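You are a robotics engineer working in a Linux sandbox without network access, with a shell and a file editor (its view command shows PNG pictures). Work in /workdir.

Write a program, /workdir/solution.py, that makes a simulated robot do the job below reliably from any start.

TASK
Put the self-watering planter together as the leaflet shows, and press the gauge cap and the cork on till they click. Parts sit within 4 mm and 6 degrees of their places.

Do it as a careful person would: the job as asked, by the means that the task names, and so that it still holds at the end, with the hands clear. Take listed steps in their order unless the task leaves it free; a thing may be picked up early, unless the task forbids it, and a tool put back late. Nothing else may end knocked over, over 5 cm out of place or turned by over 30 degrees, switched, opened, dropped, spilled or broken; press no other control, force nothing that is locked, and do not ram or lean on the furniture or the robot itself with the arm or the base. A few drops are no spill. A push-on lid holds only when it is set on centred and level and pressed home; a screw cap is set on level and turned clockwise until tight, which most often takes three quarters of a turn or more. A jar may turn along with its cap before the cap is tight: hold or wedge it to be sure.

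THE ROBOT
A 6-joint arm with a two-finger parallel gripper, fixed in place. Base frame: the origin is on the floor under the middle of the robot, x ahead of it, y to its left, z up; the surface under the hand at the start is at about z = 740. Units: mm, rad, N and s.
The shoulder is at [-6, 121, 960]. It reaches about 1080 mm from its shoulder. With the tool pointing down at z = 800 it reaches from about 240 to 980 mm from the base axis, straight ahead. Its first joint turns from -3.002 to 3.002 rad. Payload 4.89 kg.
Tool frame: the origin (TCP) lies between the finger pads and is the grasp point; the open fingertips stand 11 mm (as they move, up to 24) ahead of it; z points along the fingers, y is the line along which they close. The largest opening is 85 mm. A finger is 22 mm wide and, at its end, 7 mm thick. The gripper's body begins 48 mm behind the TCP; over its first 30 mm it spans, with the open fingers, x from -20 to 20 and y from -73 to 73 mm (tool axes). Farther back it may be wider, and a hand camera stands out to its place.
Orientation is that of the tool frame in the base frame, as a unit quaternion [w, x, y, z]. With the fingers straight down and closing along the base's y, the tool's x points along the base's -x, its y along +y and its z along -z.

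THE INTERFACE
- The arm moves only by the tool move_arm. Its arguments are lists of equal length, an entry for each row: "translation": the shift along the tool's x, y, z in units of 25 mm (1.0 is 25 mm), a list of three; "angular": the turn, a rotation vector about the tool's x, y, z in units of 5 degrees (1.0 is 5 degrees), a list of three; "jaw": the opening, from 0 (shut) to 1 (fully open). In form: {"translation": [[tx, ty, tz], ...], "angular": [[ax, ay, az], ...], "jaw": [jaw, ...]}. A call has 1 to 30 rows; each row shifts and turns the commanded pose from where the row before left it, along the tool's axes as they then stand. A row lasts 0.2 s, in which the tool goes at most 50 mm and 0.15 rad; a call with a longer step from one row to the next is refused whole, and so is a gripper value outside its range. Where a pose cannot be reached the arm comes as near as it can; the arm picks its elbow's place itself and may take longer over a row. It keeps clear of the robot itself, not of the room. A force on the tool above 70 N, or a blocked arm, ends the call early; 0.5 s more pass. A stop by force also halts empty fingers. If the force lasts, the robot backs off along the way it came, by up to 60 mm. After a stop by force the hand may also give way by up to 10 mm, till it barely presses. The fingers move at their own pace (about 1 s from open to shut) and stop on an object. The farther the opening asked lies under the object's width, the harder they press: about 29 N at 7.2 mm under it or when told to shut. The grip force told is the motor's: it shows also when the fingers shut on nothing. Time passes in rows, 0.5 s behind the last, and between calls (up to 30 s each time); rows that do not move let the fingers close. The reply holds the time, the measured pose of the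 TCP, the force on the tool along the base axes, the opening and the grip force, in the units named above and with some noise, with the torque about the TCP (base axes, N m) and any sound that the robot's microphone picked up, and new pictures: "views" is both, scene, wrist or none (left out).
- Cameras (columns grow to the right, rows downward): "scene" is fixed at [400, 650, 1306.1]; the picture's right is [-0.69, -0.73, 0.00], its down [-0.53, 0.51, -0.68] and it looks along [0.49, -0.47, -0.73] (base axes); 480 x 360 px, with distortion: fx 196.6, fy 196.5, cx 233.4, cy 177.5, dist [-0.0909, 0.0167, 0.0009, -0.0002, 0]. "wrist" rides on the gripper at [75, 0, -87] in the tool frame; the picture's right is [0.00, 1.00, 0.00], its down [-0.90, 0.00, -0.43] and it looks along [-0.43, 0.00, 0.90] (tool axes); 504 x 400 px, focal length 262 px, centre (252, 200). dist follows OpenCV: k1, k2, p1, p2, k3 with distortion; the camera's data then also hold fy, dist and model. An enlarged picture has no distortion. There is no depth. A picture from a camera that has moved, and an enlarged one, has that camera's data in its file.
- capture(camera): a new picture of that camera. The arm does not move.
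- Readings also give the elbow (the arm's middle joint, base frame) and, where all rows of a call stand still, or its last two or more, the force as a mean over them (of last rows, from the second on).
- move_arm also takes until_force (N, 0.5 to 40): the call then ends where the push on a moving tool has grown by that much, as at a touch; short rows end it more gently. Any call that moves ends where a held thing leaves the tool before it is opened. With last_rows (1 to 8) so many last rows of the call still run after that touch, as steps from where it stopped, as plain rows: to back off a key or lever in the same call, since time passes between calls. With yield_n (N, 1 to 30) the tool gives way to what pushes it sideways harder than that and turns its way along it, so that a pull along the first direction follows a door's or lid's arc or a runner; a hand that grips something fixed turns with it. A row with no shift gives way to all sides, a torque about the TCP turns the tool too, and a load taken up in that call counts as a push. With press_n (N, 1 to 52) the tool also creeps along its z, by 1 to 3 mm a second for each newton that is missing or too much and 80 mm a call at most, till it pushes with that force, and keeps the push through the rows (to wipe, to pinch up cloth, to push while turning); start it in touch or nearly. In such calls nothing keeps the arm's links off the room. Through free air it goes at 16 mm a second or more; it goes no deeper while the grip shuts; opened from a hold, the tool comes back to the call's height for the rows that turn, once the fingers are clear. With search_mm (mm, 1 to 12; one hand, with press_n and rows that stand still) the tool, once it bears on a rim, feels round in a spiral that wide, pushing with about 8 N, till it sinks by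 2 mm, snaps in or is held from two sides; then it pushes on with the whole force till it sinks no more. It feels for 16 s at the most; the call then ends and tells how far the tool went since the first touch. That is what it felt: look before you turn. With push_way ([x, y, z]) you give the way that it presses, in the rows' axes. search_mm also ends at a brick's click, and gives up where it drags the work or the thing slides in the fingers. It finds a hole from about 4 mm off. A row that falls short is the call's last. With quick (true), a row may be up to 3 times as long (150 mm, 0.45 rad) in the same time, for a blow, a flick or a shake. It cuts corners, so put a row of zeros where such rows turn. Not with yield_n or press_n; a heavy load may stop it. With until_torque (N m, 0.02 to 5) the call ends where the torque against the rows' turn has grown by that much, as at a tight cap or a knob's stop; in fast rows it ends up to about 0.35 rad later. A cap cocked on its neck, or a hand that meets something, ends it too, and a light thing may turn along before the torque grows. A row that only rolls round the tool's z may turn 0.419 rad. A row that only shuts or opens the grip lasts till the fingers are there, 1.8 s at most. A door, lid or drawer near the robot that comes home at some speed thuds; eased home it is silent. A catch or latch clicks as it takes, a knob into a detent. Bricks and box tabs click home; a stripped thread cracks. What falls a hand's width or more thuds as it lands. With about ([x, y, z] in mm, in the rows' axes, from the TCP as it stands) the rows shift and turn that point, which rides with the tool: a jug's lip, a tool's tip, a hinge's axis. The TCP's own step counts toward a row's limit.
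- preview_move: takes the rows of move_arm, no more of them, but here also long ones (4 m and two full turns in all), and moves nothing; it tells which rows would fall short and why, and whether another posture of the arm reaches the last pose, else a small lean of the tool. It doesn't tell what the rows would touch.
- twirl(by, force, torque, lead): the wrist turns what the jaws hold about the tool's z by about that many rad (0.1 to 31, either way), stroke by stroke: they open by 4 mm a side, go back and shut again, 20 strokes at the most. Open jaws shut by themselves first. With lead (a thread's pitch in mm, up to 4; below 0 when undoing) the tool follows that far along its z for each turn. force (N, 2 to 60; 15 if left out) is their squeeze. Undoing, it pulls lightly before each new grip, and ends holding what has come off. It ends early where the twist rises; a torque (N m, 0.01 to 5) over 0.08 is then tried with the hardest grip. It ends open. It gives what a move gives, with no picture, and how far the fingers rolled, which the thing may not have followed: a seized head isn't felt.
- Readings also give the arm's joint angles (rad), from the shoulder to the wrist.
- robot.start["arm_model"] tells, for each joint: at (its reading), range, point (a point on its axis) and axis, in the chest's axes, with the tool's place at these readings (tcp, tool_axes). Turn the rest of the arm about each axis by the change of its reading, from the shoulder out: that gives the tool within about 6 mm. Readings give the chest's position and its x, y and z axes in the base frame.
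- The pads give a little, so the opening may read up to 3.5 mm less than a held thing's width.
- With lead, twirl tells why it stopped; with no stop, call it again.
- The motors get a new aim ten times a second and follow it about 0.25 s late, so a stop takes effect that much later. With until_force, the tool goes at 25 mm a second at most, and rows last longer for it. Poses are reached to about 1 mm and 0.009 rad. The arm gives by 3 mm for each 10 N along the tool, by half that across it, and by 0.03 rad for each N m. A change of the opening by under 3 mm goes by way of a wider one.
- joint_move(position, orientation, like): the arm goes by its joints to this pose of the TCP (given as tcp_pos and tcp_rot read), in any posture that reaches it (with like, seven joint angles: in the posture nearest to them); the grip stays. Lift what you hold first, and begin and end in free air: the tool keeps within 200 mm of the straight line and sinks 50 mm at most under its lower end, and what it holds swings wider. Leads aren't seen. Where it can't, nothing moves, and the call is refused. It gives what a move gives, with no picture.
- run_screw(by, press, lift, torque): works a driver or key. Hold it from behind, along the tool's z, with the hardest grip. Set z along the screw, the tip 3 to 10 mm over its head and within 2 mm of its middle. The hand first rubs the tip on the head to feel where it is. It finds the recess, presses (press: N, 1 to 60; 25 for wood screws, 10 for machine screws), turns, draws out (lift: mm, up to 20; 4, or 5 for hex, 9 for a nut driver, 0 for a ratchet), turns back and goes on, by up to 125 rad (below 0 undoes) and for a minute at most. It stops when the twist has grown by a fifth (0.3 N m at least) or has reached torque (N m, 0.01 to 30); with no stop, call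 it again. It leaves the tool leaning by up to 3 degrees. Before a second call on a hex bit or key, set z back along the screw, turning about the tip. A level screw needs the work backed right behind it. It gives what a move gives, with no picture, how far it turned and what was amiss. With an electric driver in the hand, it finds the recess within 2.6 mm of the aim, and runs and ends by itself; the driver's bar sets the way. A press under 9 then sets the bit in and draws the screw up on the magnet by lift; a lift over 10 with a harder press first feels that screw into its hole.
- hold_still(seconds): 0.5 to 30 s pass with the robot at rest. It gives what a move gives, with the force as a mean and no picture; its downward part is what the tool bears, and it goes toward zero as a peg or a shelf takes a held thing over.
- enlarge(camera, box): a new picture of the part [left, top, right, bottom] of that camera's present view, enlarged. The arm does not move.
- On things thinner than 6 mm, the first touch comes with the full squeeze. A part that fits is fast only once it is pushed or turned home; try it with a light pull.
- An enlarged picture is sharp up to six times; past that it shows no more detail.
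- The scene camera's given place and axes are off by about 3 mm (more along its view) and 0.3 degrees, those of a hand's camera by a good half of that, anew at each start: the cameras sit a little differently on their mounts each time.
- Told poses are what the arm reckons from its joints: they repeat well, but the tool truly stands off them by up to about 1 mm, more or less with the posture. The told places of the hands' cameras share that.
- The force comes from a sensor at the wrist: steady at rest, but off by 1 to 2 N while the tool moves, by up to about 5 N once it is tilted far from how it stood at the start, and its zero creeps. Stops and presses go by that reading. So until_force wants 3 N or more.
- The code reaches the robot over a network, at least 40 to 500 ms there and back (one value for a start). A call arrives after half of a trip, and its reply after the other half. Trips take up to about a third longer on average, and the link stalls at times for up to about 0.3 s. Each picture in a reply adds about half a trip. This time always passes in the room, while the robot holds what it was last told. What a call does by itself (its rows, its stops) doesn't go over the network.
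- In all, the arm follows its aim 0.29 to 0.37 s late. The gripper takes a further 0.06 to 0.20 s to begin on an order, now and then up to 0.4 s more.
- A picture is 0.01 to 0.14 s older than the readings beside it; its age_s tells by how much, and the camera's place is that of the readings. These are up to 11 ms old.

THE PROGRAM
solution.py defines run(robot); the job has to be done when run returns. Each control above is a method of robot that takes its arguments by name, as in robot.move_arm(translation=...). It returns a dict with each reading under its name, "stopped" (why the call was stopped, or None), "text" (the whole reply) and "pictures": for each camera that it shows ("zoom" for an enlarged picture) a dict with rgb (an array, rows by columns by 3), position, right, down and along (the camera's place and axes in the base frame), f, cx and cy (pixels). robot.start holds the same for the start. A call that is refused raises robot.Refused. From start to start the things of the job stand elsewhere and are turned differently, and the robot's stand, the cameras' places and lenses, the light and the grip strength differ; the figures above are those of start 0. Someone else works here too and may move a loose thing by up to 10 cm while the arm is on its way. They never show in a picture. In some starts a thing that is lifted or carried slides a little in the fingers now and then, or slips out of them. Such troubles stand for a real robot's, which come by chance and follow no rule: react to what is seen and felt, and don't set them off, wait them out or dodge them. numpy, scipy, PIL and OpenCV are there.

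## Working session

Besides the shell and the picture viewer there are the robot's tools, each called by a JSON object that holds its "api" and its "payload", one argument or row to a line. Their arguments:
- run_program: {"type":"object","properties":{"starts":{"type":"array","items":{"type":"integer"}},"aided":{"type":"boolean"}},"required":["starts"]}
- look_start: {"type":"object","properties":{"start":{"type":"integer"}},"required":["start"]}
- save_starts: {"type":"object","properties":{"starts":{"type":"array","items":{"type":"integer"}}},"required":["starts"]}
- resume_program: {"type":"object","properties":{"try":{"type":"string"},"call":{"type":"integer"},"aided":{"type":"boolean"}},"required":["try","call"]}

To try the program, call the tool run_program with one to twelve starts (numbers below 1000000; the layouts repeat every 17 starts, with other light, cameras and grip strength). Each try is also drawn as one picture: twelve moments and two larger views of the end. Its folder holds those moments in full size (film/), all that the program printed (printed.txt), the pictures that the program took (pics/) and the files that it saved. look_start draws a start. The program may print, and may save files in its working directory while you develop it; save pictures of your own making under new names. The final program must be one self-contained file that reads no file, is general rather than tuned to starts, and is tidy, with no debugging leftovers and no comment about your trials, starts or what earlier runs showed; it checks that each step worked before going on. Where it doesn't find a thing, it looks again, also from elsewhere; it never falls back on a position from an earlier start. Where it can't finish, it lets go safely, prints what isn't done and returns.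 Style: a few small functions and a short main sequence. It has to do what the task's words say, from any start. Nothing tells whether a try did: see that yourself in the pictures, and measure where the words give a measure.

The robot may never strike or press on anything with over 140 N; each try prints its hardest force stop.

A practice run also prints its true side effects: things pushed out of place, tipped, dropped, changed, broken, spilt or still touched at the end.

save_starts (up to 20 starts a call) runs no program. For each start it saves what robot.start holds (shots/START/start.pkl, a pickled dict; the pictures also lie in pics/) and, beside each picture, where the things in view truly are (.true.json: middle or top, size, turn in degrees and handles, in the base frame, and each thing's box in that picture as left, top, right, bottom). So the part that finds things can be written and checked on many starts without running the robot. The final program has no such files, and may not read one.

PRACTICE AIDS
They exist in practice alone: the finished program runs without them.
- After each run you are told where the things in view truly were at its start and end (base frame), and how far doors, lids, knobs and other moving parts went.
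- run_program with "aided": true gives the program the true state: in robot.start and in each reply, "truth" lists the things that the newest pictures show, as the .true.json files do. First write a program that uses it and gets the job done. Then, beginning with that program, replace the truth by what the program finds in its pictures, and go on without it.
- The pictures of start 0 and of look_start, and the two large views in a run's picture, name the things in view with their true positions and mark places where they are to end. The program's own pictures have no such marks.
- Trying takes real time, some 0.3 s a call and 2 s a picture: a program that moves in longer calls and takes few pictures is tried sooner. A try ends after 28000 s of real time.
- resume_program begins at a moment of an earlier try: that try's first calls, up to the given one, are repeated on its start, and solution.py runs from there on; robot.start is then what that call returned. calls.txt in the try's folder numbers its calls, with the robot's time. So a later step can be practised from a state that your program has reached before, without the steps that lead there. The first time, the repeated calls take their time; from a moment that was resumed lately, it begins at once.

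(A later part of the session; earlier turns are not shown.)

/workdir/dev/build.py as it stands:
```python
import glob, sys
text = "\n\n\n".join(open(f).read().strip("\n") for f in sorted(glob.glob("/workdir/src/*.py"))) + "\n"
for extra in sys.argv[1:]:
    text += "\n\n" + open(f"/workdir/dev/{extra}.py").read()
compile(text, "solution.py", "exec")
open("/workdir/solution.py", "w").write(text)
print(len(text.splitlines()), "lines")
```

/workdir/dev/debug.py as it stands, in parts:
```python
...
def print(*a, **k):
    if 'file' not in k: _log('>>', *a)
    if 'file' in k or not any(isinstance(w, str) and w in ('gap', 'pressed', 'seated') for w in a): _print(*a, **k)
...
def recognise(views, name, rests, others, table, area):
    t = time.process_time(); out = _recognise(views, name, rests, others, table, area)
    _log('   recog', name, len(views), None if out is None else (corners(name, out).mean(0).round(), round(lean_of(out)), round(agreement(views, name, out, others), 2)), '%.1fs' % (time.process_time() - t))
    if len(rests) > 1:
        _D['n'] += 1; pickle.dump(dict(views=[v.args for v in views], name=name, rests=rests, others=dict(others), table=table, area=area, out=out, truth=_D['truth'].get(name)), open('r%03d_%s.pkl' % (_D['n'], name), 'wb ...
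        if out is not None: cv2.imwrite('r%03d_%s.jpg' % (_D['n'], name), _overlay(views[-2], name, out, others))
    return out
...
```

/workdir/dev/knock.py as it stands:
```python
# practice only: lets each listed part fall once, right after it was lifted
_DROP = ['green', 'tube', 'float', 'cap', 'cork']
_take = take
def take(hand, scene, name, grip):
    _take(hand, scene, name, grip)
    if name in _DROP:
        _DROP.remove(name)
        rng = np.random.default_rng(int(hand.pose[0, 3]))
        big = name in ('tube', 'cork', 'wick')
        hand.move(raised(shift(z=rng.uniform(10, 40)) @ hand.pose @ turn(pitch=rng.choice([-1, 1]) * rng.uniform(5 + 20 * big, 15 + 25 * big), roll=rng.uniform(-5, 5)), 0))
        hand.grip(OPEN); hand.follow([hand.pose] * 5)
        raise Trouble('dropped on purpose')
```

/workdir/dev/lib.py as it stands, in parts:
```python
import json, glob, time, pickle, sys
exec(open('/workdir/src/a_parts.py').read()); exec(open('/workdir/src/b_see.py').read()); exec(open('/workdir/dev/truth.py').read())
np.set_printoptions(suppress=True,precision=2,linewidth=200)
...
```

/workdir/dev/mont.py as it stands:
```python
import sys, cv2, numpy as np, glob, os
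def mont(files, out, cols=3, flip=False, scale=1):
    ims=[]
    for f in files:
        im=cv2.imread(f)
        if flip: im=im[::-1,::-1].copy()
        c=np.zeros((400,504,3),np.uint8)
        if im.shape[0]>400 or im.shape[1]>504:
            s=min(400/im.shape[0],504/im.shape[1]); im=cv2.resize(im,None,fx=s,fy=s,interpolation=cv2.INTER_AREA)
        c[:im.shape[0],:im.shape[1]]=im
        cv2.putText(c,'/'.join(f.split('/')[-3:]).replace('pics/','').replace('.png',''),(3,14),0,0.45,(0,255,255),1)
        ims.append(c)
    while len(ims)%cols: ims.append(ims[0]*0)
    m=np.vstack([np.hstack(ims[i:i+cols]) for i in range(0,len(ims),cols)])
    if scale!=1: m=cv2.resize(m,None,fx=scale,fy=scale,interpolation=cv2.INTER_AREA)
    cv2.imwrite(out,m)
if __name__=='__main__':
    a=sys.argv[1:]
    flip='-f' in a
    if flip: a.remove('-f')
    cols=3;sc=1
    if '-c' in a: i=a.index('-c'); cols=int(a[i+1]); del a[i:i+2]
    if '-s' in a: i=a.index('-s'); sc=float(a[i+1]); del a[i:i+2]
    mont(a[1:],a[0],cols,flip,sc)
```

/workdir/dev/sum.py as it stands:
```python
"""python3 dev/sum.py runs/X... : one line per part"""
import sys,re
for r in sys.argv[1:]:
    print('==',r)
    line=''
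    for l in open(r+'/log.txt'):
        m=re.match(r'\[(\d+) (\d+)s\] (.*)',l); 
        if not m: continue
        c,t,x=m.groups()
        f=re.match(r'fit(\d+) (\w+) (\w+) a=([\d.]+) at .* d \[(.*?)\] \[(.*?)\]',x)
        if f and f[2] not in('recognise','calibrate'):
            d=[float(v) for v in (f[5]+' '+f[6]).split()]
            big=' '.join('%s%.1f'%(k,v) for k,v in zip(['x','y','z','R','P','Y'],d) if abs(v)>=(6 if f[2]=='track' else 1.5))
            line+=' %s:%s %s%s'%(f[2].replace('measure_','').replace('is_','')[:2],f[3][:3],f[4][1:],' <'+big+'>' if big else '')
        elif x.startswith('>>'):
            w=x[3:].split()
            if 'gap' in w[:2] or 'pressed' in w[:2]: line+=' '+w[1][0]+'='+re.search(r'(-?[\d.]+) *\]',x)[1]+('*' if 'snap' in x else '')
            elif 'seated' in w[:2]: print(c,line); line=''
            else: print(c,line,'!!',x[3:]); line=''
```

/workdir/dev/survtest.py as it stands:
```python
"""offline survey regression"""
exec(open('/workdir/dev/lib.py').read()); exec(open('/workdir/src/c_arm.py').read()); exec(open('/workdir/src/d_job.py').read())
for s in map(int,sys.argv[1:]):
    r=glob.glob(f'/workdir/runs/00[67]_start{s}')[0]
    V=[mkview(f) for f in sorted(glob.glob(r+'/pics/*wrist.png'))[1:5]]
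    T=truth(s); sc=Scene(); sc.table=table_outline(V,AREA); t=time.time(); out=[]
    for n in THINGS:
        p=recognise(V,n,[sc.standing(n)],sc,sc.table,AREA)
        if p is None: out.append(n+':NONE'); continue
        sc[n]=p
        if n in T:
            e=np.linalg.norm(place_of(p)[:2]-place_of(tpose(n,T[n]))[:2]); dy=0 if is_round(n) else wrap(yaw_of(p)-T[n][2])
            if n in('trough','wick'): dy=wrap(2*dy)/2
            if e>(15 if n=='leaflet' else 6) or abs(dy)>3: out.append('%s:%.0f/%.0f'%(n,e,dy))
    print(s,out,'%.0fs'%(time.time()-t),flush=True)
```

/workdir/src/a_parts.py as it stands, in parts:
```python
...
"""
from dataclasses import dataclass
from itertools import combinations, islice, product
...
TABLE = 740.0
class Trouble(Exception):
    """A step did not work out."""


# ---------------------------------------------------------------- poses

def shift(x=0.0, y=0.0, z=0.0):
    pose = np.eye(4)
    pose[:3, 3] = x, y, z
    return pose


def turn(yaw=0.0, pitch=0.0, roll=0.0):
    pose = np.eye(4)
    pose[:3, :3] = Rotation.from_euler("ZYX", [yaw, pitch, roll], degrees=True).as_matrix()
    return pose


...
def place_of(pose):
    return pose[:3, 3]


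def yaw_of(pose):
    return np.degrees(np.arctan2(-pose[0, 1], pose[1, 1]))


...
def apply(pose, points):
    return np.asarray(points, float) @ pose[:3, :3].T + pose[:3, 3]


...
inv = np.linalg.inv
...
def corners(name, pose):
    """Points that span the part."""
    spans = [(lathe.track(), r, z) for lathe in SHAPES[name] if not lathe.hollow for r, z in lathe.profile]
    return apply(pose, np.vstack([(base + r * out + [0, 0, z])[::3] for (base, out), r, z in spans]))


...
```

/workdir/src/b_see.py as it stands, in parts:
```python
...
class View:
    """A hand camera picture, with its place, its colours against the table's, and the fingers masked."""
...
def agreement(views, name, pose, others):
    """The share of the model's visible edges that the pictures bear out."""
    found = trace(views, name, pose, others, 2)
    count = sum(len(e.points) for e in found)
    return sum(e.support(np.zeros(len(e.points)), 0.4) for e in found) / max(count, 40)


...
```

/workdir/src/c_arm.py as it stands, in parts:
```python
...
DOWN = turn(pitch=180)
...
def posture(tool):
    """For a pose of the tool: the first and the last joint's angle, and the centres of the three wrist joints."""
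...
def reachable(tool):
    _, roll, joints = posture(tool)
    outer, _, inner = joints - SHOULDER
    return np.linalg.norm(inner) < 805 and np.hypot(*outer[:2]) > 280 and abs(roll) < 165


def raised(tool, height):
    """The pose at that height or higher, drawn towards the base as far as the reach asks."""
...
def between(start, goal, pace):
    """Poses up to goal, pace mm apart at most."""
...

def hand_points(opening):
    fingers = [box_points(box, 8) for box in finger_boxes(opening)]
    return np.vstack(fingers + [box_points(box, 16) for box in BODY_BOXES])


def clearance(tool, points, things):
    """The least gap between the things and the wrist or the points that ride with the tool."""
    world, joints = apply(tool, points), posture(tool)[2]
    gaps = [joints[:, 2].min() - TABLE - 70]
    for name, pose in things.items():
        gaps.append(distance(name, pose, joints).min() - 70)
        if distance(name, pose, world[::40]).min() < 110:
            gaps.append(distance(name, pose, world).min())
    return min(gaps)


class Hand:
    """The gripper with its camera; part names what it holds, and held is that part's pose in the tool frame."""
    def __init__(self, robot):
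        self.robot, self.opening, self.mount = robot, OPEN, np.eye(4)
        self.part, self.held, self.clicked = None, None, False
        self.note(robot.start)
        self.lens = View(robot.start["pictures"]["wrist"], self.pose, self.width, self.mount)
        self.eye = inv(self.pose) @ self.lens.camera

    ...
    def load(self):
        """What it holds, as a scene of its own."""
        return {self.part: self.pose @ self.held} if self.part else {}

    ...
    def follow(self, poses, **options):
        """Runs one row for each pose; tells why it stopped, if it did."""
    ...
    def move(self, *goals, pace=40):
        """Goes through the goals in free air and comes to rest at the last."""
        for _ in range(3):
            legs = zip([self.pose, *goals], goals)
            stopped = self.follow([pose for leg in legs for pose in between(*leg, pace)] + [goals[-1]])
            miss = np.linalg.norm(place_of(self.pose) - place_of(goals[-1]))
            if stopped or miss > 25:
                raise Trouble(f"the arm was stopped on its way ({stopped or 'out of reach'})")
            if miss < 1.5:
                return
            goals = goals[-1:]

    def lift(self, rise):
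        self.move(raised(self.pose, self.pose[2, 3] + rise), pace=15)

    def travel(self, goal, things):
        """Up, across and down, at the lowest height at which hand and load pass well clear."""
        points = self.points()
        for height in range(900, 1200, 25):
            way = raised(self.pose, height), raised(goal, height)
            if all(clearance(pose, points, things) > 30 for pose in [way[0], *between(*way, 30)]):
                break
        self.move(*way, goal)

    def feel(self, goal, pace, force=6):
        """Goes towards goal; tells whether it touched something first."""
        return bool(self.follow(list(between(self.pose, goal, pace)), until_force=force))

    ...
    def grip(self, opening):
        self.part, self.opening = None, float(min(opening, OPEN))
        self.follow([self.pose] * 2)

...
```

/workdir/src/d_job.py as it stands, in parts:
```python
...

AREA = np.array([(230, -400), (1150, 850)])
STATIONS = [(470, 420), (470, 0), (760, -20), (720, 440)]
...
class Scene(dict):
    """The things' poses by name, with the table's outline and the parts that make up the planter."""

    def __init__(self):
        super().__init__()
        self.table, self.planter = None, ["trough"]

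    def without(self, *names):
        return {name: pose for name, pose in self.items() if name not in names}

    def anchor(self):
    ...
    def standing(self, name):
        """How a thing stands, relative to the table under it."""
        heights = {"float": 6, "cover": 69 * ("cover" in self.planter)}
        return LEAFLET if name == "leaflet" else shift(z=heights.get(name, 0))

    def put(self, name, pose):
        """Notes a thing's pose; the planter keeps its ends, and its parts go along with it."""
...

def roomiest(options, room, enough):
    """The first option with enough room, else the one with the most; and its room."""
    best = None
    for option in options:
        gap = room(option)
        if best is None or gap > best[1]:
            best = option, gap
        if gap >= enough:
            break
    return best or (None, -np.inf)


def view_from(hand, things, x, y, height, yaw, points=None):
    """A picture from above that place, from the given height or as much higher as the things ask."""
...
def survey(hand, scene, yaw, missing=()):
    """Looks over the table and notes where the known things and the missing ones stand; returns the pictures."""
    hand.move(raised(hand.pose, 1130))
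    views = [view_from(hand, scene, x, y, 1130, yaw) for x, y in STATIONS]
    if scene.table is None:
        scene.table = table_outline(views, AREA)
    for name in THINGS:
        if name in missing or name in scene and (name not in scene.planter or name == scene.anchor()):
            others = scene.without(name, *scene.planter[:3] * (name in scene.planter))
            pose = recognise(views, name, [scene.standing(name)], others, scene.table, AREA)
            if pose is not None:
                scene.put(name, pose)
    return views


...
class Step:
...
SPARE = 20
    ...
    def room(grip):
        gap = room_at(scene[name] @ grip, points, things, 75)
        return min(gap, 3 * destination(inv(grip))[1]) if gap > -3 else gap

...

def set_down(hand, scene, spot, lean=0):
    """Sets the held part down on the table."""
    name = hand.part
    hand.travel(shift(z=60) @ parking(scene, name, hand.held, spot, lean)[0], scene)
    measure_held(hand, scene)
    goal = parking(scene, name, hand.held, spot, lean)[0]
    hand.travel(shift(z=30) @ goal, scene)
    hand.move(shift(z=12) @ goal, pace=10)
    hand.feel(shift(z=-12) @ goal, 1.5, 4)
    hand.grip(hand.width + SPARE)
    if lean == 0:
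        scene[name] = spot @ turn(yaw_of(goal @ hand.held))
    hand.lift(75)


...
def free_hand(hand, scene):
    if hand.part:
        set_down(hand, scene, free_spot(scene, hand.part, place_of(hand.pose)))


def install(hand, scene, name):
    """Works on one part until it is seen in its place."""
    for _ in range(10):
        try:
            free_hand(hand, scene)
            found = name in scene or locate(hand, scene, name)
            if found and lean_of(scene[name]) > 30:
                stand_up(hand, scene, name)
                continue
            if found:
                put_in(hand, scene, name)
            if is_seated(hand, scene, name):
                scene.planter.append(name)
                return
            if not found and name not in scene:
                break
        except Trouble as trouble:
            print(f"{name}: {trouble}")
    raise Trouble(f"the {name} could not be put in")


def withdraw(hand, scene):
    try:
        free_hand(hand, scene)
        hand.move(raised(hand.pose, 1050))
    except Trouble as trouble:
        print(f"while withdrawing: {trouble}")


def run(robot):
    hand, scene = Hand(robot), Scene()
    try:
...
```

View /tmp/m.png

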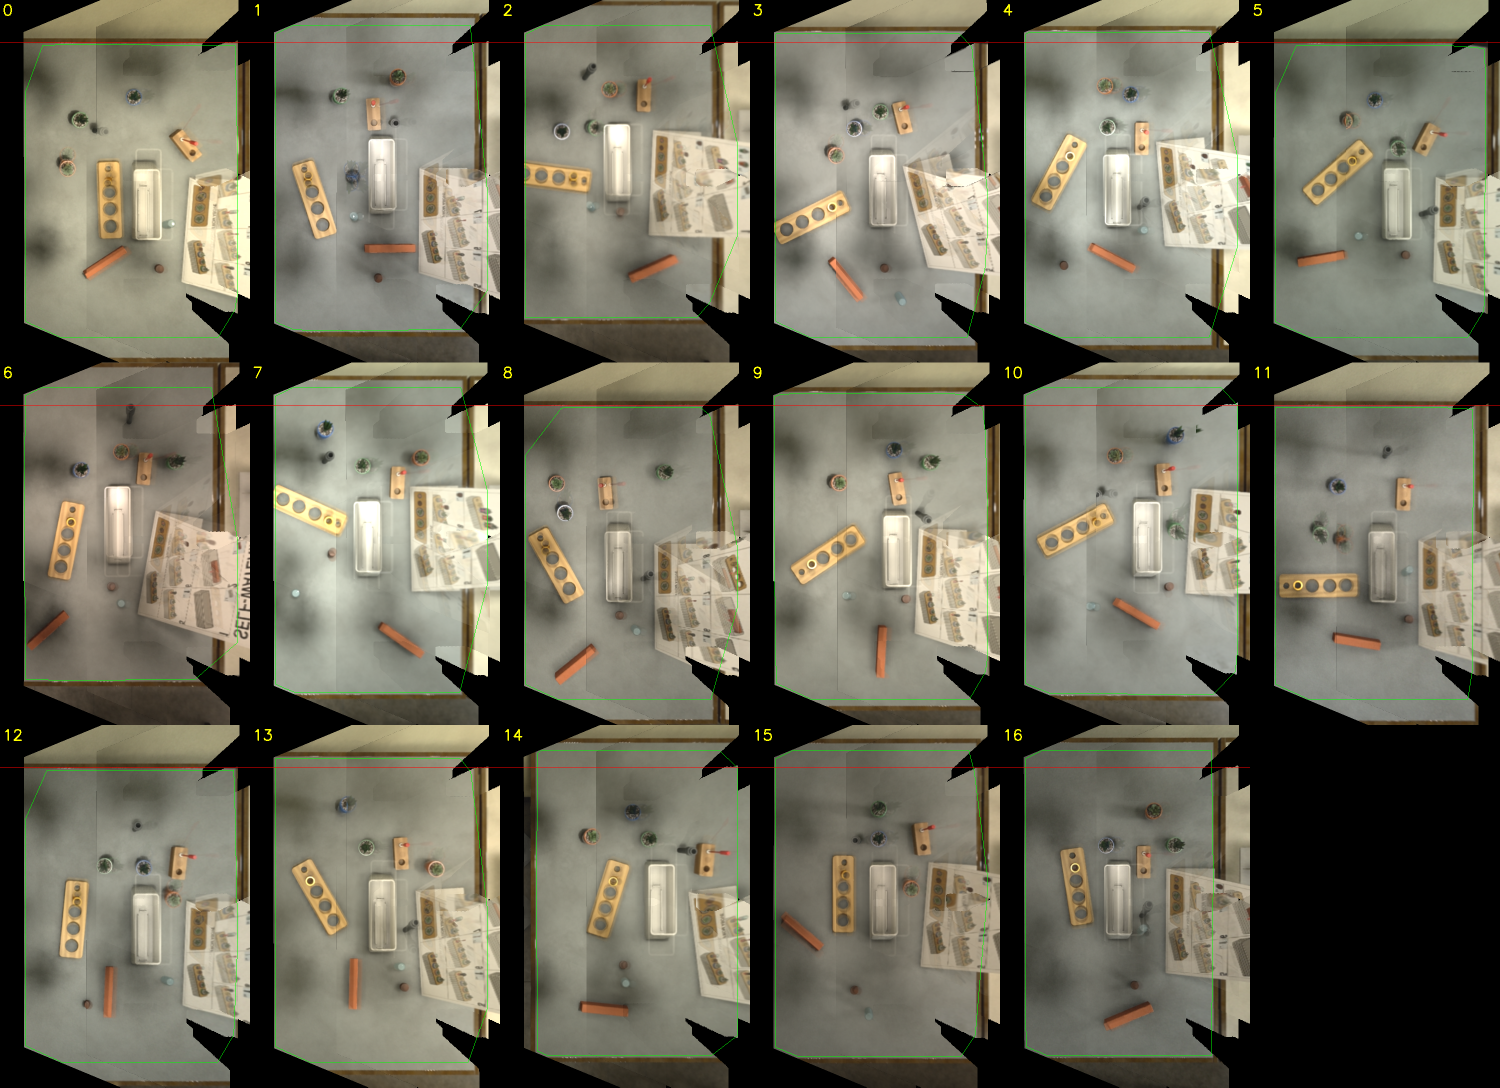

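```bash
cd /workdir && python3 - <<'E'
import re
def sub(f,a,b):
    s=open(f).read(); assert s.count(a)==1,(f,a,s.count(a)); open(f,'w').write(s.replace(a,b))
sub('src/a_parts.py','''    """A step did not work out."""
''','''    """A step did not work out."""


class Blocked(Trouble):
    """The arm met something where it expected free air."""
''')
f='src/c_arm.py'
sub(f,'''def clearance(tool, points, things):
    """The least gap between the things and the wrist or the points that ride with the tool."""
    world, joints = apply(tool, points), posture(tool)[2]
    gaps = [joints[:, 2].min() - TABLE - 70]
    for name, pose in things.items():
''','''def clearance(tool, points, things):
    """The least gap from the wrist and the points that ride with the tool to the things and the table's wall."""
    world, joints = apply(tool, points), posture(tool)[2]
    wall = things.table[:, 1].min() - 25
    gaps = [joints[:, 2].min() - TABLE - 70, joints[:, 1].min() - wall - 70, world[:, 1].min() - wall]
    for name, pose in things.items():
''')
sub(f,'''def hand_points(opening):''','''def route(start, goals, pace):
    return [pose for leg in zip([start, *goals], goals) for pose in between(*leg, pace)]


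def roomiest(options, room, enough):
    """The first option with enough room, else the one with the most; and its room."""
    best = None
    for option in options:
        gap = room(option)
        if best is None or gap > best[1]:
            best = option, gap
        if gap >= enough:
            break
    return best or (None, -np.inf)


def hand_points(opening):''')
sub(f,'''            legs = zip([self.pose, *goals], goals)
            stopped = self.follow([pose for leg in legs for pose in between(*leg, pace)] + [goals[-1]])
            miss = np.linalg.norm(place_of(self.pose) - place_of(goals[-1]))
            if stopped or miss > 25:
                raise Trouble(f"the arm was stopped on its way ({stopped or 'out of reach'})")
            if miss < 1.5:
''','''            if stopped := self.follow(route(self.pose, goals, pace) + [goals[-1]]):
                raise Blocked(f"the arm met something ({stopped})")
            miss = np.linalg.norm(place_of(self.pose) - place_of(goals[-1]))
            if miss > 25:
                raise Trouble("it is out of reach")
            if miss < 1.5:
''')
sub(f,'''        """Up, across and down, at the lowest height at which hand and load pass well clear."""
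        points = self.points()
        for height in range(900, 1200, 25):
            way = raised(self.pose, height), raised(goal, height)
            if all(clearance(pose, points, things) > 30 for pose in [way[0], *between(*way, 30)]):
                break
        self.move(*way, goal)
''','''        """Up, across and down, by the lowest way on which hand and load pass well clear."""
        points, away = self.points(), shift(y=150)
        ends = [self.pose, goal], [self.pose, away @ self.pose, away @ goal, goal]
        ways = ([raised(pose, height) for pose in poses] for poses in ends for height in range(900, 1200, 25))
        way, _ = roomiest(ways, lambda way: min(clearance(pose, points, things) for pose in route(way[0], way, 30)), 30)
        self.move(*way, goal)
''')
f='src/d_job.py'
sub(f,'''def roomiest(options, room, enough):
    """The first option with enough room, else the one with the most; and its room."""
    best = None
    for option in options:
        gap = room(option)
        if best is None or gap > best[1]:
            best = option, gap
        if gap >= enough:
            break
    return best or (None, -np.inf)


''','')
sub(f,'AREA = np.array([(230, -400), (1150, 850)])','AREA = np.array([(230, -550), (1150, 900)])')
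sub(f,'''    def __init__(self):
        super().__init__()
        self.table, self.planter = None, ["trough"]

    def without(self, *names):
        return {name: pose for name, pose in self.items() if name not in names}
''','''    def __init__(self, poses=(), table=AREA):
        super().__init__(poses)
        self.table, self.planter = table, ["trough"]

    def without(self, *names):
        return Scene({name: pose for name, pose in self.items() if name not in names}, self.table)
''')
sub(f,'''    if scene.table is None:
        scene.table''','''    if not scene:
        scene.table''')
sub(f,'''scene.without(name, *scene.planter[:3] * (name in scene.planter))''','''scene.without(*scene.planter) if name in scene.planter else scene.without(name)''')
sub(f,'''def set_down(hand, scene, spot, lean=0):''','''def let_down(hand):
    """Lowers the held part till it touches, and lets go."""
    gap = corners(hand.part, hand.pose @ hand.held)[:, 2].min() - TABLE
    hand.feel(shift(z=-gap - 12) @ hand.pose, 1.5, 4)
    hand.grip(hand.width + SPARE)
    hand.lift(75)


def set_down(hand, scene, spot, lean=0):''')
sub(f,'''    hand.feel(shift(z=-12) @ goal, 1.5, 4)
    hand.grip(hand.width + SPARE)
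    if lean == 0:
        scene[name] = spot @ turn(yaw_of(goal @ hand.held))
    hand.lift(75)
''','''    let_down(hand)
    if lean == 0:
        scene[name] = spot @ turn(yaw_of(goal @ hand.held))
''')
sub(f,'''        except Trouble as trouble:
            print(f"{name}: {trouble}")
    raise''','''        except Blocked:
            raise
        except Trouble as trouble:
            print(f"{name}: {trouble}")
    raise''')
sub(f,'''def withdraw(hand, scene):
    try:
        free_hand(hand, scene)
        hand.move(raised(hand.pose, 1050))
    except Trouble as trouble:
        print(f"while withdrawing: {trouble}")
''','''def withdraw(hand, scene):
    """Leaves the hand empty and well above the table."""
    with suppress(Trouble):
        free_hand(hand, scene)
    with suppress(Trouble):
        if hand.part:
            let_down(hand)
    with suppress(Trouble):
        hand.move(raised(hand.pose, 1050))
''')
sub('src/a_parts.py','from dataclasses import','from contextlib import suppress\nfrom dataclasses import')
E
cat > /tmp/w.py <<'E'
exec(open('/workdir/dev/lib.py').read()); exec(open('/workdir/src/c_arm.py').read()); exec(open('/workdir/src/d_job.py').read())
for f in sorted(glob.glob('runs/020_start11/r0*.pkl')):
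    d=pickle.load(open(f,'rb'))
    if len(d['views'])<4: continue
    V=[View(*a) for a in d['views']]; sc=Scene(d['others'],d['table']); sc.planter=['trough','wick','cover']+[n for n in('green','orange','blue') if n in sc and sc[n][2,3]>770]
    t=time.time(); p=recognise(V,'cover',[sc.standing('cover')],sc.without(*sc.planter),sc.table,AREA)
    print(f,sc.planter,place_of(p),yaw_of(p),place_of(sc['cover']),yaw_of(sc['cover']),time.time()-t)
E
OMP_NUM_THREADS=1 python3 /tmp/w.py; OMP_NUM_THREADS=1 python3 dev/survtest.py 0 2 4 6 8 10 12 14 16 > /tmp/a.txt & OMP_NUM_THREADS=1 python3 dev/survtest.py 1 3 5 7 9 11 13 15 >/tmp/b.txt; wait; cat /tmp/a.txt /tmp/b.txt
```

```text
runs/020_start11/r013_green.pkl ['trough', 'wick', 'cover'] [720.13 300.32 809.  ] -90.28269525235727 [720.13 300.32 809.  ] -90.28269525235727 4.902634859085083
runs/020_start11/r030_tube.pkl ['trough', 'wick', 'cover', 'green', 'orange', 'blue'] [719.63 300.03 809.  ] -90.05281938261813 [720.59 382.71 809.  ] -89.98584755565133 5.21317195892334
0 [] 25s
2 [] 24s
4 [] 24s
6 [] 22s
8 [] 23s
10 [] 24s
12 [] 26s
14 [] 26s
16 [] 25s
1 [] 24s
3 [] 24s
5 [] 25s
7 [] 23s
9 [] 24s
11 [] 24s
13 [] 27s
15 [] 26s
```

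```bash
cd /workdir && python3 - <<'E'
def sub(f,a,b):
    s=open(f).read(); assert s.count(a)==1,(f,a,s.count(a)); open(f,'w').write(s.replace(a,b))
f='src/d_job.py'
sub(f,'''            if pose is not None:
                scene.put(name, pose)
''','''            known = agreement(views, name, scene[name], others) + 0.1 if name in scene else 0
            if pose is not None and agreement(views, name, pose, others) > known:
                scene.put(name, pose)
''')
sub('dev/knock.py',"['green', 'tube', 'float', 'cap', 'cork']","['tube', 'float', 'cap', 'cork']")
E
python3 dev/build.py debug knock
```

```text
1231 lines
```

{"api": "run_program", "payload": {
  "starts": [11],
  "aided": true
}}

```text
start 11: the program ran to its end; ended at 1027 s after 354 calls; force stops 0; side effects: none; picture: runs/021_start11/film.png
truly, at the start (base frame, mm): clay wick middle [623.0, 606.0, 758.0], turned 9.0 degrees; bamboo cover middle [474.0, 392.0, 758.0], turned 179.0 degrees; green potted succulent middle [472.0, 167.0, 795.0], turned -7.0 degrees; orange potted succulent middle [558.0, 205.0, 782.0], turned 27.0 degrees; blue potted succulent middle [533.0, -4.0, 789.0], turned -151.0 degrees; gauge tube middle [738.0, -127.0, 788.0], turned -40.0 degrees; red float middle [806.0, -9.0, 803.0], turned -88.0 degrees; gauge cap middle [818.0, 338.0, 765.0], turned -127.0 degrees; filler cork middle [827.0, 521.0, 755.0], turned -157.0 degrees; ceramic trough middle [720.0, 300.0, 777.0], turned -90.0 degrees
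truly, at the end (base frame, mm): bamboo cover middle [720.0, 300.0, 827.0], turned -90.0 degrees; green potted succulent middle [720.0, 407.0, 840.0], turned 37.0 degrees; orange potted succulent middle [720.0, 339.0, 827.0], turned 73.0 degrees; blue potted succulent middle [720.0, 271.0, 834.0], turned -106.0 degrees; gauge tube middle [720.0, 171.0, 805.0], turned -135.0 degrees; red float middle [773.0, -195.0, 747.0], turned 145.0 degrees; gauge cap middle [818.0, 338.0, 765.0], turned -127.0 degrees; filler cork middle [827.0, 521.0, 755.0], turned -157.0 degrees; gauge holder middle [806.0, 23.0, 758.0], turned -88.0 degrees
tube: dropped on purpose
tube: it is out of reach
tube: it is out of reach
tube: it is out of reach
float: dropped on purpose
float: it is no longer where it was
float: there is no room to take it
float: there is no room to take it
float: there is no room to take it
float: there is no room to take it
float: there is no room to take it
float: there is no room to take it
float: there is no room to take it
Stopped: the float could not be put in. Not done: float, cap, cork.
```

```bash
cd /workdir && python3 dev/sum.py runs/021_start11; grep -n "tube: dropped" runs/021_start11/log.txt; awk '/tube: dropped/{p=1} p' runs/021_start11/log.txt | grep -v "recog " | cut -c1-170 | head -120
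```

```text
== runs/021_start11
37  tr:wic .93 tr:tro .84 he:wic .86 g=-0.1 se:wic .60 <z-2.3>
55  tr:cov .74 tr:tro .72 he:cov .73 g=0.2 se:cov .66
75  tr:gre .71 tr:cov .69 he:gre .47 <x-1.8 z2.6> g=-3.1 se:gre .65
95  tr:ora .73 tr:cov .64 he:ora .72 g=-0.9 se:ora .57
113  tr:blu .72 tr:cov .68 he:blu .52 g=0.9 se:blu .60 <y-1.9>
123  tr:tub .74 !! tube: dropped on purpose
141  !! located tube [ 761. -102.  754.] lean 86 truth [753.0, -110.0, 754.0] 87
150  tr:tub .71 !! tube: it is out of reach
152  !! tube: it is out of reach
154  !! tube: it is out of reach
180  he:tub .45 <x-3.9 z3.3 P3.3> tr:tub .72 <x-6.4> tr:cov .71 he:tub .44 g=-1.3 se:tub .56 <y-1.8>
189  tr:flo .81 !! float: dropped on purpose
207  !! located float [780. -54. 768.] lean 118 truth [785.0, -50.0, 771.0] 117
222  tr:flo .81 he:flo .30 <x-2.2 z-5.2 P6.2> tr:flo .18 <x8.1> !! float: it is no longer where it was
240  !! located float [ 770. -201.  746.] lean 92 truth [773.0, -195.0, 747.0] 90
240  !! float: there is no room to take it
259  !! located float [ 770. -201.  746.] lean 90 truth [773.0, -195.0, 747.0] 90
259  !! float: there is no room to take it
278  !! located float [ 770. -201.  746.] lean 91 truth [773.0, -195.0, 747.0] 90
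278  !! float: there is no room to take it
297  !! located float [ 770. -201.  747.] lean 92 truth [773.0, -195.0, 747.0] 90
297  !! float: there is no room to take it
317  !! located float [ 769. -202.  746.] lean 93 truth [773.0, -195.0, 747.0] 90
317  !! float: there is no room to take it
336  !! located float [ 770. -201.  746.] lean 92 truth [773.0, -195.0, 747.0] 90
336  !! float: there is no room to take it
353  !! located float [ 770. -201.  747.] lean 92 truth [773.0, -195.0, 747.0] 90
353  !! float: there is no room to take it
353  !! Stopped: the float could not be put in. Not done: float, cap, cork.
166:[123 264s] >> tube: dropped on purpose
[123 264s] >> tube: dropped on purpose
[124 266s]       mv 7  [737.6, -126.5, 1130.0] F [-0.8, -0.4, 0.6] w 85.1   
[125 267s]       mv 2  [740.2, -126.7, 1129.8] F [-1.5, -0.1, 0.9] w 85.1   
[126 272s]       mv 19  [472.1, 421.4, 1129.0] F [-0.2, 0.0, -0.4] w 85.1   
[127 273s]       mv 2  [469.8, 419.1, 1129.9] F [-0.2, 0.4, -0.1] w 85.1   
[129 276s]       mv 14  [469.8, 1.0, 1129.0] F [-0.2, 0.4, -0.4] w 85.1   
[131 280s]       mv 11  [760.5, -20.3, 1128.8] F [-0.4, 0.1, -0.3] w 85.1   
[133 284s]       mv 15  [718.7, 440.6, 1129.5] F [-0.2, -0.4, -0.2] w 85.1   
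[134 285s]       mv 2  [719.6, 439.7, 1130.3] F [-0.4, 0.0, -0.4] w 85.1   
[136 319s]       mv 18  [754.2, -109.6, 949.1] F [0.2, 0.3, -0.2] w 85.1   
[138 323s]       mv 16  [754.3, -109.0, 950.1] F [0.0, 0.2, -0.5] w 85.1   
[140 327s]       mv 16  [755.9, -110.2, 950.0] F [-0.3, 0.0, -0.3] w 85.1   
[141 327s] >> located tube [ 761. -102.  754.] lean 86 truth [753.0, -110.0, 754.0] 87
[142 337s]       mv 30  [775.6, -85.7, 901.7] F [-0.8, 0.0, 0.6] w 50.4   
[143 339s]       mv 4  [776.5, -84.7, 847.7] F [-0.9, 0.0, 0.5] w 50.4   
[144 339s] fit027 track tube a=0.71 at [ 720.6 -144.6  750.2] yaw 47.3 d [ 0.2  1.  -0.5] [-0.  -0.2 -0. ] err [0.05 0.61] dz 3.3
[145 341s]       mv 2  [775.5, -84.4, 816.6] F [-0.3, 0.2, 0.6] w 50.4   
[146 343s]       mv 9 {'until_force': 6} [777.3, -85.0, 772.0] F [-0.6, -0.2, 0.4] w 50.4   
[147 345s]       mv 2  [776.8, -84.9, 772.0] F [-0.7, -0.1, 0.4] w 30.7   
[148 347s]    truth tube [753.0, -110.0, 754.0] -> [753.0, -110.0, 803.0] -43.0 87 [785.0, 821.0]
[148 347s]       mv 5  [776.7, -84.7, 821.7] F [-0.5, 0.2, -0.5] w 30.7   
[149 354s]    truth tube [753.0, -110.0, 803.0] -> [760.0, 36.0, 937.0] 72.0 42 [891.0, 983.0]
[149 354s]       mv 30  [749.3, 39.9, 974.5] F [-1.0, 1.0, 0.0] w 30.7   
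[150 360s]    truth tube [760.0, 36.0, 937.0] -> [725.0, -74.0, 939.0] 178.0 1 [891.0, 988.0]
[150 360s]       mv 28  [724.8, -58.0, 975.2] F [0.3, -0.6, 1.2] w 30.7   SHORT
[150 360s] >> tube: it is out of reach
[151 364s]    truth tube [725.0, -74.0, 939.0] -> [705.0, 71.0, 926.0] 137.0 1 [878.0, 974.0]
[151 364s]       mv 30  [715.9, 83.4, 962.2] F [-0.8, -0.1, 2.0] w 30.7   SHORT
[152 365s]       mv 13  [715.9, 83.0, 961.9] F [-1.0, 0.1, 2.0] w 30.7   SHORT
[152 365s] >> tube: it is out of reach
[153 368s]    truth tube [705.0, 71.0, 926.0] -> [629.0, 193.0, 923.0] 118.0 1 [874.0, 971.0]
[153 368s]       mv 30  [642.1, 201.0, 958.8] F [-1.3, 0.1, 2.1] w 30.7   SHORT
[154 369s]       mv 5  [642.3, 200.8, 958.8] F [-1.5, 0.6, 1.7] w 30.7   SHORT
[154 369s] >> tube: it is out of reach
[155 372s]    truth tube [629.0, 193.0, 923.0] -> [550.0, 201.0, 848.0] 179.0 1 [799.0, 896.0]
[155 372s]       mv 13  [549.9, 217.1, 883.5] F [0.7, -1.1, 1.4] w 30.7   
[156 372s] fit028 measure_held tube a=0.45 at [550.4 194.5 795.7] yaw -90.5 d [-3.9 -0.8  3.3] [-0.3  3.3 -0. ] err [ 0.52 -3.7 ] dz -3.9
[157 375s]    truth tube [550.0, 201.0, 848.0] -> [549.0, 204.0, 822.0] 179.0 4 [773.0, 871.0]
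[157 375s]       mv 5  [548.7, 217.5, 859.3] F [0.4, -0.9, 1.3] w 30.7   
[158 376s]    truth tube [549.0, 204.0, 822.0] -> [549.0, 204.0, 804.0] 179.0 4 [755.0, 853.0]
[158 376s]       mv 3  [548.7, 217.4, 840.4] F [0.6, -1.0, 1.6] w 30.7   
[159 379s]    truth tube [549.0, 204.0, 804.0] -> [549.0, 204.0, 788.0] 179.0 4 [739.0, 837.0]
[159 379s]       mv 16 {'until_force': 4} [549.1, 217.7, 825.3] F [0.1, -1.2, 2.5] w 30.7  stopped in row 13: the force on the tool changed by as much as was asked; the c
[160 381s]    truth tube [549.0, 204.0, 788.0] -> [550.0, 207.0, 788.0] 179.0 0 [740.0, 836.0]
[160 381s]       mv 2  [549.1, 217.7, 825.4] F [0.4, -0.8, 1.3] w 50.4   
[161 383s]       mv 7  [548.9, 217.7, 900.1] F [0.7, -0.9, 1.2] w 50.4   
[162 388s]       mv 19  [550.3, 199.9, 909.4] F [0.3, 0.1, -0.3] w 50.4   
[163 388s] fit029 track tube a=0.72 at [550.7 206.4 740. ] yaw -90.3 d [-6.4  0.7 -0. ] [ 0.  0. -0.] err [ 0.74 -0.59] dz -0.0
[164 389s]       mv 2  [550.4, 206.3, 879.7] F [-0.4, 0.0, 0.1] w 50.4   
[165 392s]       mv 9 {'until_force': 6} [550.8, 206.0, 834.7] F [-0.1, 0.3, 0.3] w 50.4   
[166 393s]       mv 2  [550.8, 206.0, 834.7] F [-0.1, 0.1, 0.7] w 30.7   
[167 395s]    truth tube [551.0, 206.0, 788.0] -> [550.0, 206.0, 838.0] 179.0 1 [790.0, 887.0]
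[167 395s]       mv 5  [550.7, 206.0, 885.0] F [0.1, 0.2, -0.7] w 30.7   
[168 398s]    truth tube [550.0, 206.0, 838.0] -> [720.0, 171.0, 995.0] -136.0 1 [946.0, 1043.0]
[168 398s]       mv 10  [720.3, 171.4, 1041.4] F [-0.5, 0.5, -0.5] w 30.7   
[169 398s] fit030 track cover a=0.71 at [719.8 300.1 809. ] yaw -89.8 d [-0.3 -0.8  0. ] [0.  0.  0.3] err [-0.21  0.06] dz 0.0
[170 400s]    truth tube [720.0, 171.0, 995.0] -> [720.0, 172.0, 905.0] -136.0 1 [856.0, 953.0]
[170 400s]       mv 5  [720.9, 171.7, 951.6] F [0.2, 0.1, -0.1] w 30.7   
[171 400s] fit031 measure_held tube a=0.44 at [720.3 173.4 855.5] yaw -44.6 d [0.  0.1 1.2] [-0.2 -1.1 -0. ] err [0.58 0.39] dz -0.7
[172 402s]    truth tube [720.0, 172.0, 905.0] -> [720.0, 172.0, 881.0] -136.0 1 [832.0, 929.0]
[172 402s]       mv 4  [720.1, 172.7, 927.4] F [-0.2, 0.1, 0.1] w 30.7   
[173 409s]    truth tube [720.0, 172.0, 881.0] -> [720.0, 171.0, 830.0] -135.0 1 [782.0, 879.0]
[173 409s]       mv 30 {'until_force': 6} [720.7, 171.7, 877.0] F [-0.5, 2.2, 0.5] w 30.7   
[174 413s]    truth tube [720.0, 171.0, 830.0] -> [720.0, 171.0, 805.0] -135.0 1 [757.0, 854.0]
[174 413s]       mv 17 {'until_force': 6} [720.3, 171.6, 851.8] F [-0.3, 1.1, 0.5] w 30.7  stopped in row 17: the force on the tool changed by as much as was asked; the c
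[174 413s] >> tube gap [-0.  -0.8 -1.3] 
[175 415s]       mv 2  [719.7, 170.9, 852.0] F [-0.1, 0.2, 0.4] w 37.6   
[176 417s]       mv 9  [719.9, 170.7, 962.8] F [0.0, 0.0, -0.8] w 37.6   
[177 420s]       mv 4  [719.9, 171.7, 943.5] F [0.0, 0.4, 0.2] w 85.1   
[179 424s]       mv 16  [720.5, 172.4, 943.7] F [-0.1, 0.5, -0.6] w 85.1   
[180 424s] fit032 is_seated tube a=0.56 at [721.  170.4 757.1] yaw -89.8 d [ 0.5 -1.8  0.1] [ 0.1 -0.2 -0. ] err [ 0.85 -0.65] dz 0.1
[180 424s] >> tube seated
[181 428s]       mv 10  [807.3, -8.4, 940.6] F [0.1, 0.3, -0.2] w 32.8   
[182 428s] fit033 track float a=0.81 at [807.3  -9.4 746. ] yaw -0.0 d [ 0.3 -1.2  0. ] [0. 0. 0.] err [ 1.34 -0.43] dz 0.0
[183 430s]       mv 2  [807.3, -10.0, 911.2] F [0.1, 0.1, 0.0] w 32.8   
[184 432s]       mv 9 {'until_force': 6} [807.9, -8.9, 866.2] F [-0.1, 0.1, 0.2] w 32.8   
[185 434s]       mv 2  [807.8, -9.0, 866.2] F [0.2, 0.4, 0.2] w 12.8   
[186 436s]    truth float [807.0, -10.0, 803.0] -> [807.0, -10.0, 854.0] -88.0 1 [796.0, 911.0]
[186 436s]       mv 5  [808.0, -9.0, 916.5] F [-0.1, 0.2, -0.3] w 12.8   
[187 437s]    truth float [807.0, -10.0, 854.0] -> [815.0, 1.0, 878.0] -87.0 12 [820.0, 936.0]
[187 437s]       mv 3  [808.0, -8.7, 939.8] F [-0.1, 0.4, -0.2] w 12.8   
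[188 440s]    truth float [815.0, 1.0, 878.0] -> [785.0, -50.0, 771.0] 74.0 117 [737.0, 805.0]
[188 440s]       mv 2  [808.0, -8.7, 939.9] F [0.1, 0.3, -0.4] w 85.1   
[189 441s]       mv 5  [808.0, -8.7, 939.9] F [0.1, 0.2, -0.3] w 85.1   
[189 441s] >> float: dropped on purpose
[190 443s]       mv 6  [808.7, -9.0, 1129.6] F [-0.1, 0.5, -0.8] w 85.1   
[191 447s]       mv 17  [468.6, 418.8, 1130.6] F [-0.2, 0.0, -0.2] w 85.1   
[192 449s]       mv 2  [469.9, 420.6, 1130.5] F [-0.3, -0.1, -0.1] w 85.1   
[194 452s]       mv 14  [470.7, 0.4, 1130.1] F [-0.3, 0.6, 0.0] w 85.1   
[196 456s]       mv 11  [760.5, -20.5, 1130.4] F [-0.1, 0.4, 0.0] w 85.1   
[198 460s]       mv 15  [720.5, 440.6, 1132.0] F [0.1, -0.5, 0.0] w 85.1   
[199 461s]       mv 2  [720.5, 440.4, 1130.2] F [-0.2, 0.0, 0.1] w 85.1   
[201 492s]       mv 17  [783.1, -48.6, 948.3] F [-0.1, 0.9, 0.3] w 85.1   
[202 493s]       mv 2  [787.7, -48.3, 950.7] F [-0.3, 0.2, -0.3] w 85.1   
[204 497s]       mv 16  [787.0, -49.4, 948.9] F [0.1, -0.2, 0.0] w 85.1   
[206 501s]       mv 16  [786.9, -49.3, 949.9] F [-0.1, 0.1, -0.1] w 85.1   
[207 501s] >> located float [780. -54. 768.] lean 118 truth [785.0, -50.0, 771.0] 117
[208 509s]       mv 15  [744.5, -85.5, 842.5] F [1.5, 0.1, 0.6] w 32.8   
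[209 509s] fit036 track float a=0.81 at [825.  -16.6 795.4] yaw -139.3 d [-2.2  0.4 -2.1] [-0.  -0.5  0.1] err [1.76 0.42] dz 1.1
[210 511s]       mv 2  [746.1, -84.0, 811.1] F [1.7, 0.5, 0.5] w 32.8   
[211 514s]       mv 10 {'until_force': 6} [747.3, -83.8, 765.6] F [1.7, 0.3, 0.7] w 32.8   
[212 516s]       mv 2  [747.3, -83.7, 765.5] F [1.8, 0.0, 0.5] w 12.8   
[213 517s]    truth float [786.0, -51.0, 771.0] -> [786.0, -51.0, 821.0] 61.0 117 [788.0, 854.0]
[213 517s]       mv 5  [746.9, -83.9, 815.5] F [1.7, 0.4, 0.0] w 12.8   
[214 524s]    truth float [786.0, -51.0, 821.0] -> [802.0, -148.0, 858.0] -130.0 0 [801.0, 915.0]
[214 524s]       mv 24  [810.9, -131.8, 905.4] F [-0.6, -0.3, 2.1] w 12.8   
[215 524s] fit037 measure_held float a=0.30 at [ 797.6 -155.   800.2] yaw -119.6 d [-2.2  0.  -5.2] [0.  6.2 0. ] err [-1.38 -1.75] dz -1.4
[216 526s]    truth float [802.0, -148.0, 858.0] -> [801.0, -148.0, 829.0] -130.0 6 [771.0, 886.0]
[216 526s]       mv 4  [807.7, -136.4, 878.1] F [-0.7, -0.2, 2.3] w 12.8   
[217 527s]    truth float [801.0, -148.0, 829.0] -> [802.0, -149.0, 810.0] -130.0 6 [753.0, 868.0]
[217 527s]       mv 3  [808.5, -137.0, 859.2] F [-0.7, -0.3, 1.9] w 12.8   
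[218 530s]    truth float [802.0, -149.0, 810.0] -> [802.0, -149.0, 797.0] -130.0 6 [740.0, 855.0]
[218 530s]       mv 16 {'until_force': 4} [808.5, -136.9, 846.2] F [-0.4, -0.9, 3.4] w 12.8  stopped in row 12: the force on the tool changed by as much as was asked; the
[219 531s]    truth float [802.0, -149.0, 797.0] -> [773.0, -195.0, 747.0] 145.0 90 [739.0, 755.0]
[219 531s]       mv 2  [808.5, -136.9, 846.3] F [-0.6, -0.5, 2.4] w 32.8   
[220 534s]       mv 7  [807.8, -136.9, 920.8] F [-0.9, -0.5, 1.4] w 32.8   
[221 537s]       mv 14  [800.2, -150.2, 936.3] F [0.2, 0.2, -0.5] w 32.8   
[222 537s] fit038 track float a=0.18 at [ 796.8 -157.5  740. ] yaw -120.0 d [8.1 1.  0. ] [0. 0. 0.] err [23.83 37.5 ] dz 1.0
[222 537s] >> float: it is no longer where it was
[223 540s]       mv 6  [800.3, -151.5, 1129.3] F [-0.4, 0.3, -0.8] w 32.8   
```

```bash
cd /workdir/runs/021_start11 && python3 ../../dev/mont.py -c 3 -s 1 /tmp/m.png f027*.jpg f028*.jpg f031*.jpg f036*.jpg f037*.jpg f012*.jpg; ls f012* f013*
```

```text
f012_track_green.jpg
f012_track_green.pkl
f013_track_cover.jpg
f013_track_cover.pkl
```

View /tmp/m.png

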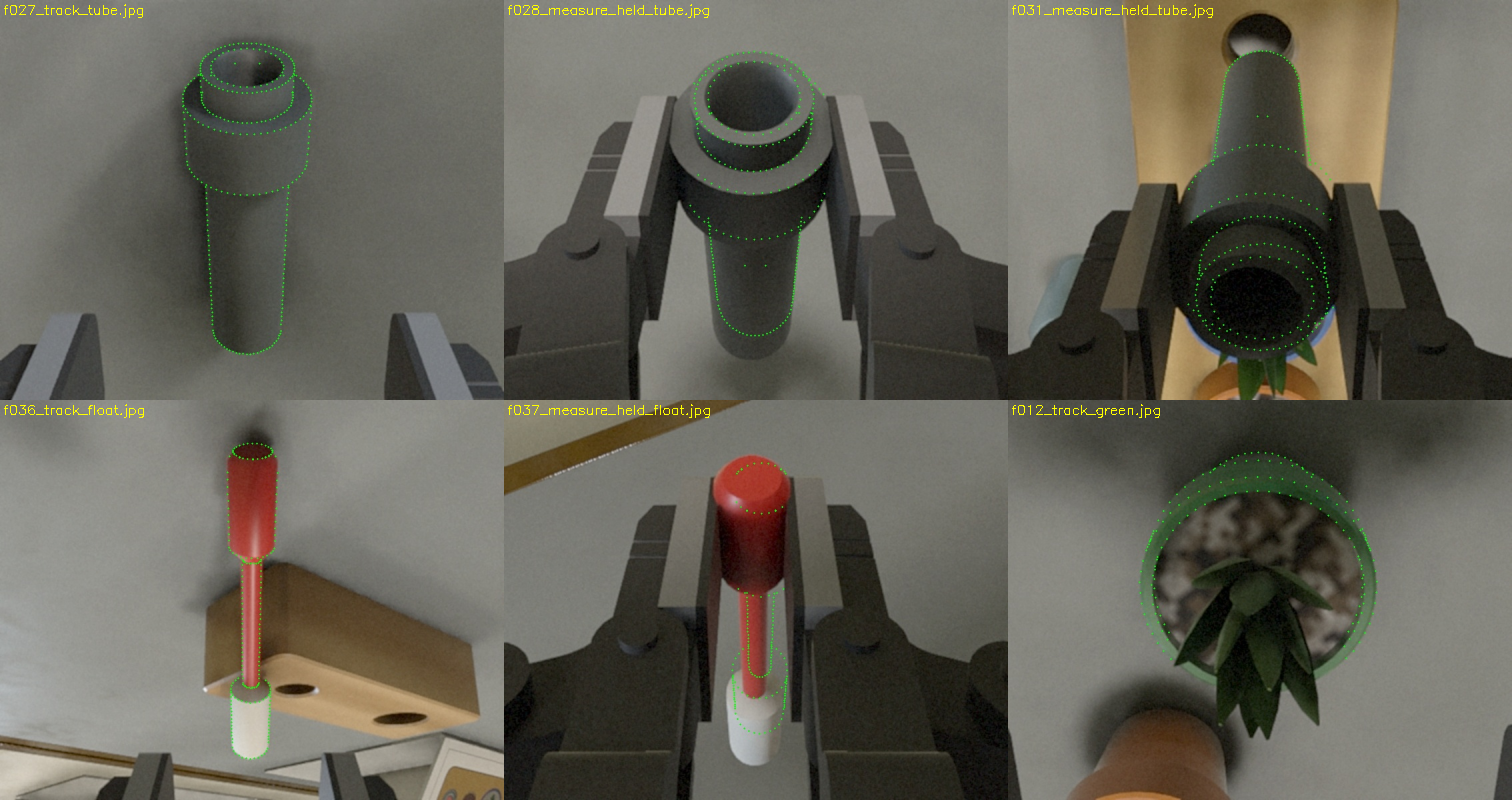

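```bash
cd /workdir && cat dev/heldstat.py dev/refit.py; ls runs/*/f*measure_held*.pkl | wc -l; ls runs/*/f*measure_held*.pkl | cut -d/ -f2 | uniq -c
```

```text
"""python3 dev/heldstat.py 'glob' : refit and print errors against truth"""
exec(open('/workdir/dev/refit.py').read().split("if __name__")[0])
rows=[]
for g in sys.argv[1:]:
  for f in sorted(glob.glob(g)):
    d=load(f)
    if not d['truth']: continue
    n=d['name']; o,a=fit(d['V'],n,d['pose'],d['others'],d['frame'],d['spread'],8 if 'held' in f else 4)
    H=corners(n,np.eye(4))[:,2].max()
    e=apply(o,(0,0,H/2))-d['truth']['centre']
    rows.append([*e,lean_of(o),d['truth']['tilt'],a])
    print('%-44s'%f[5:-4],np.array(rows[-1]).round(1))
r=np.array(rows); print('mean',r.mean(0),'sd',r.std(0))
"""python3 dev/refit.py glob... : redo logged fits offline"""
exec(open('/workdir/dev/lib.py').read())
def load(f):
    d=pickle.load(open(f,'rb')); d['V']=[View(*a) for a in d['views']]
    for v,a in zip(d['V'],d['views']): v.rgb=a[0]['rgb']
    return d
def err(d,out):
    t=d['truth']; n=d['name']; c=corners(n,out)
    return np.r_[apply(out,(0,0,np.ptp(corners(n,np.eye(4))[:,2])/2))[:2]-t['centre'][:2], c[:,2].min()-t['foot_top_z'][0], lean_of(out)-t['tilt']]
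if __name__=='__main__':
  for f in sys.argv[1:]:
    d=load(f); t=time.time(); out,a=fit(d['V'],d['name'],d['pose'],d['others'],d['frame'],d['spread'],8 if 'held' in f else 4)
    D=inv(d['frame'])@out@inv(d['pose'])@d['frame']
    print(f.split('runs/')[-1][:-4],'a=%.2f'%a,'d',place_of(D).round(1),Rotation.from_matrix(D[:3,:3]).as_rotvec(degrees=True).round(1),'err',err(d,out).round(1) if d['truth'] else '','%.1fs'%(time.time()-t))
93
      9 009_start4
     10 011_start4
      1 012_start0
      3 012_start1
      1 012_start2
      3 012_start3
      1 012_start5
      1 012_start6
      1 013_start1
      9 014_start1
     10 015_start0
      3 015_start2
      9 015_start3
      5 015_start5
     10 015_start6
      3 015_start7
      6 020_start11
      8 021_start11
```

```bash
cd /workdir && cat > dev/probe.py <<'E'
def run(robot):
    hand = Hand(robot)
    import collections
    for (x, y, z) in [(725, -74, 975), (600, 100, 800)]:
        for tilt in (45, 70):
            for bearing in range(0, 360, 45):   # the way the tool points
                out = []
                for flip in (0, 180):
                    goal = shift(x, y, z) @ turn(bearing + flip, -tilt if not flip else tilt) @ DOWN
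                    poses = list(between(hand.pose, raised(goal, 1000), 500))
                    poses = poses[::max(1, len(poses) // 25 + 1)] + [raised(goal, 1000), goal]
                    steps = [inv(a) @ b for a, b in zip([hand.pose, *poses], poses)]
                    turns = Rotation.from_matrix(np.array(steps)[:, :3, :3]).as_rotvec(degrees=True)
                    r = robot.preview_move(translation=[(place_of(s) / 25).tolist() for s in steps], angular=(turns / 5).tolist(), jaw=[1] * len(steps))
                    sw, roll, j = posture(goal)
                    open('probe.txt', 'a').write(f"{x} t{tilt} b{bearing} f{flip} model={reachable(goal)} roll={roll:.0f} n={len(steps)} :: {r['text']}\n")
E
python3 dev/build.py probe
```

```text
1156 lines
```

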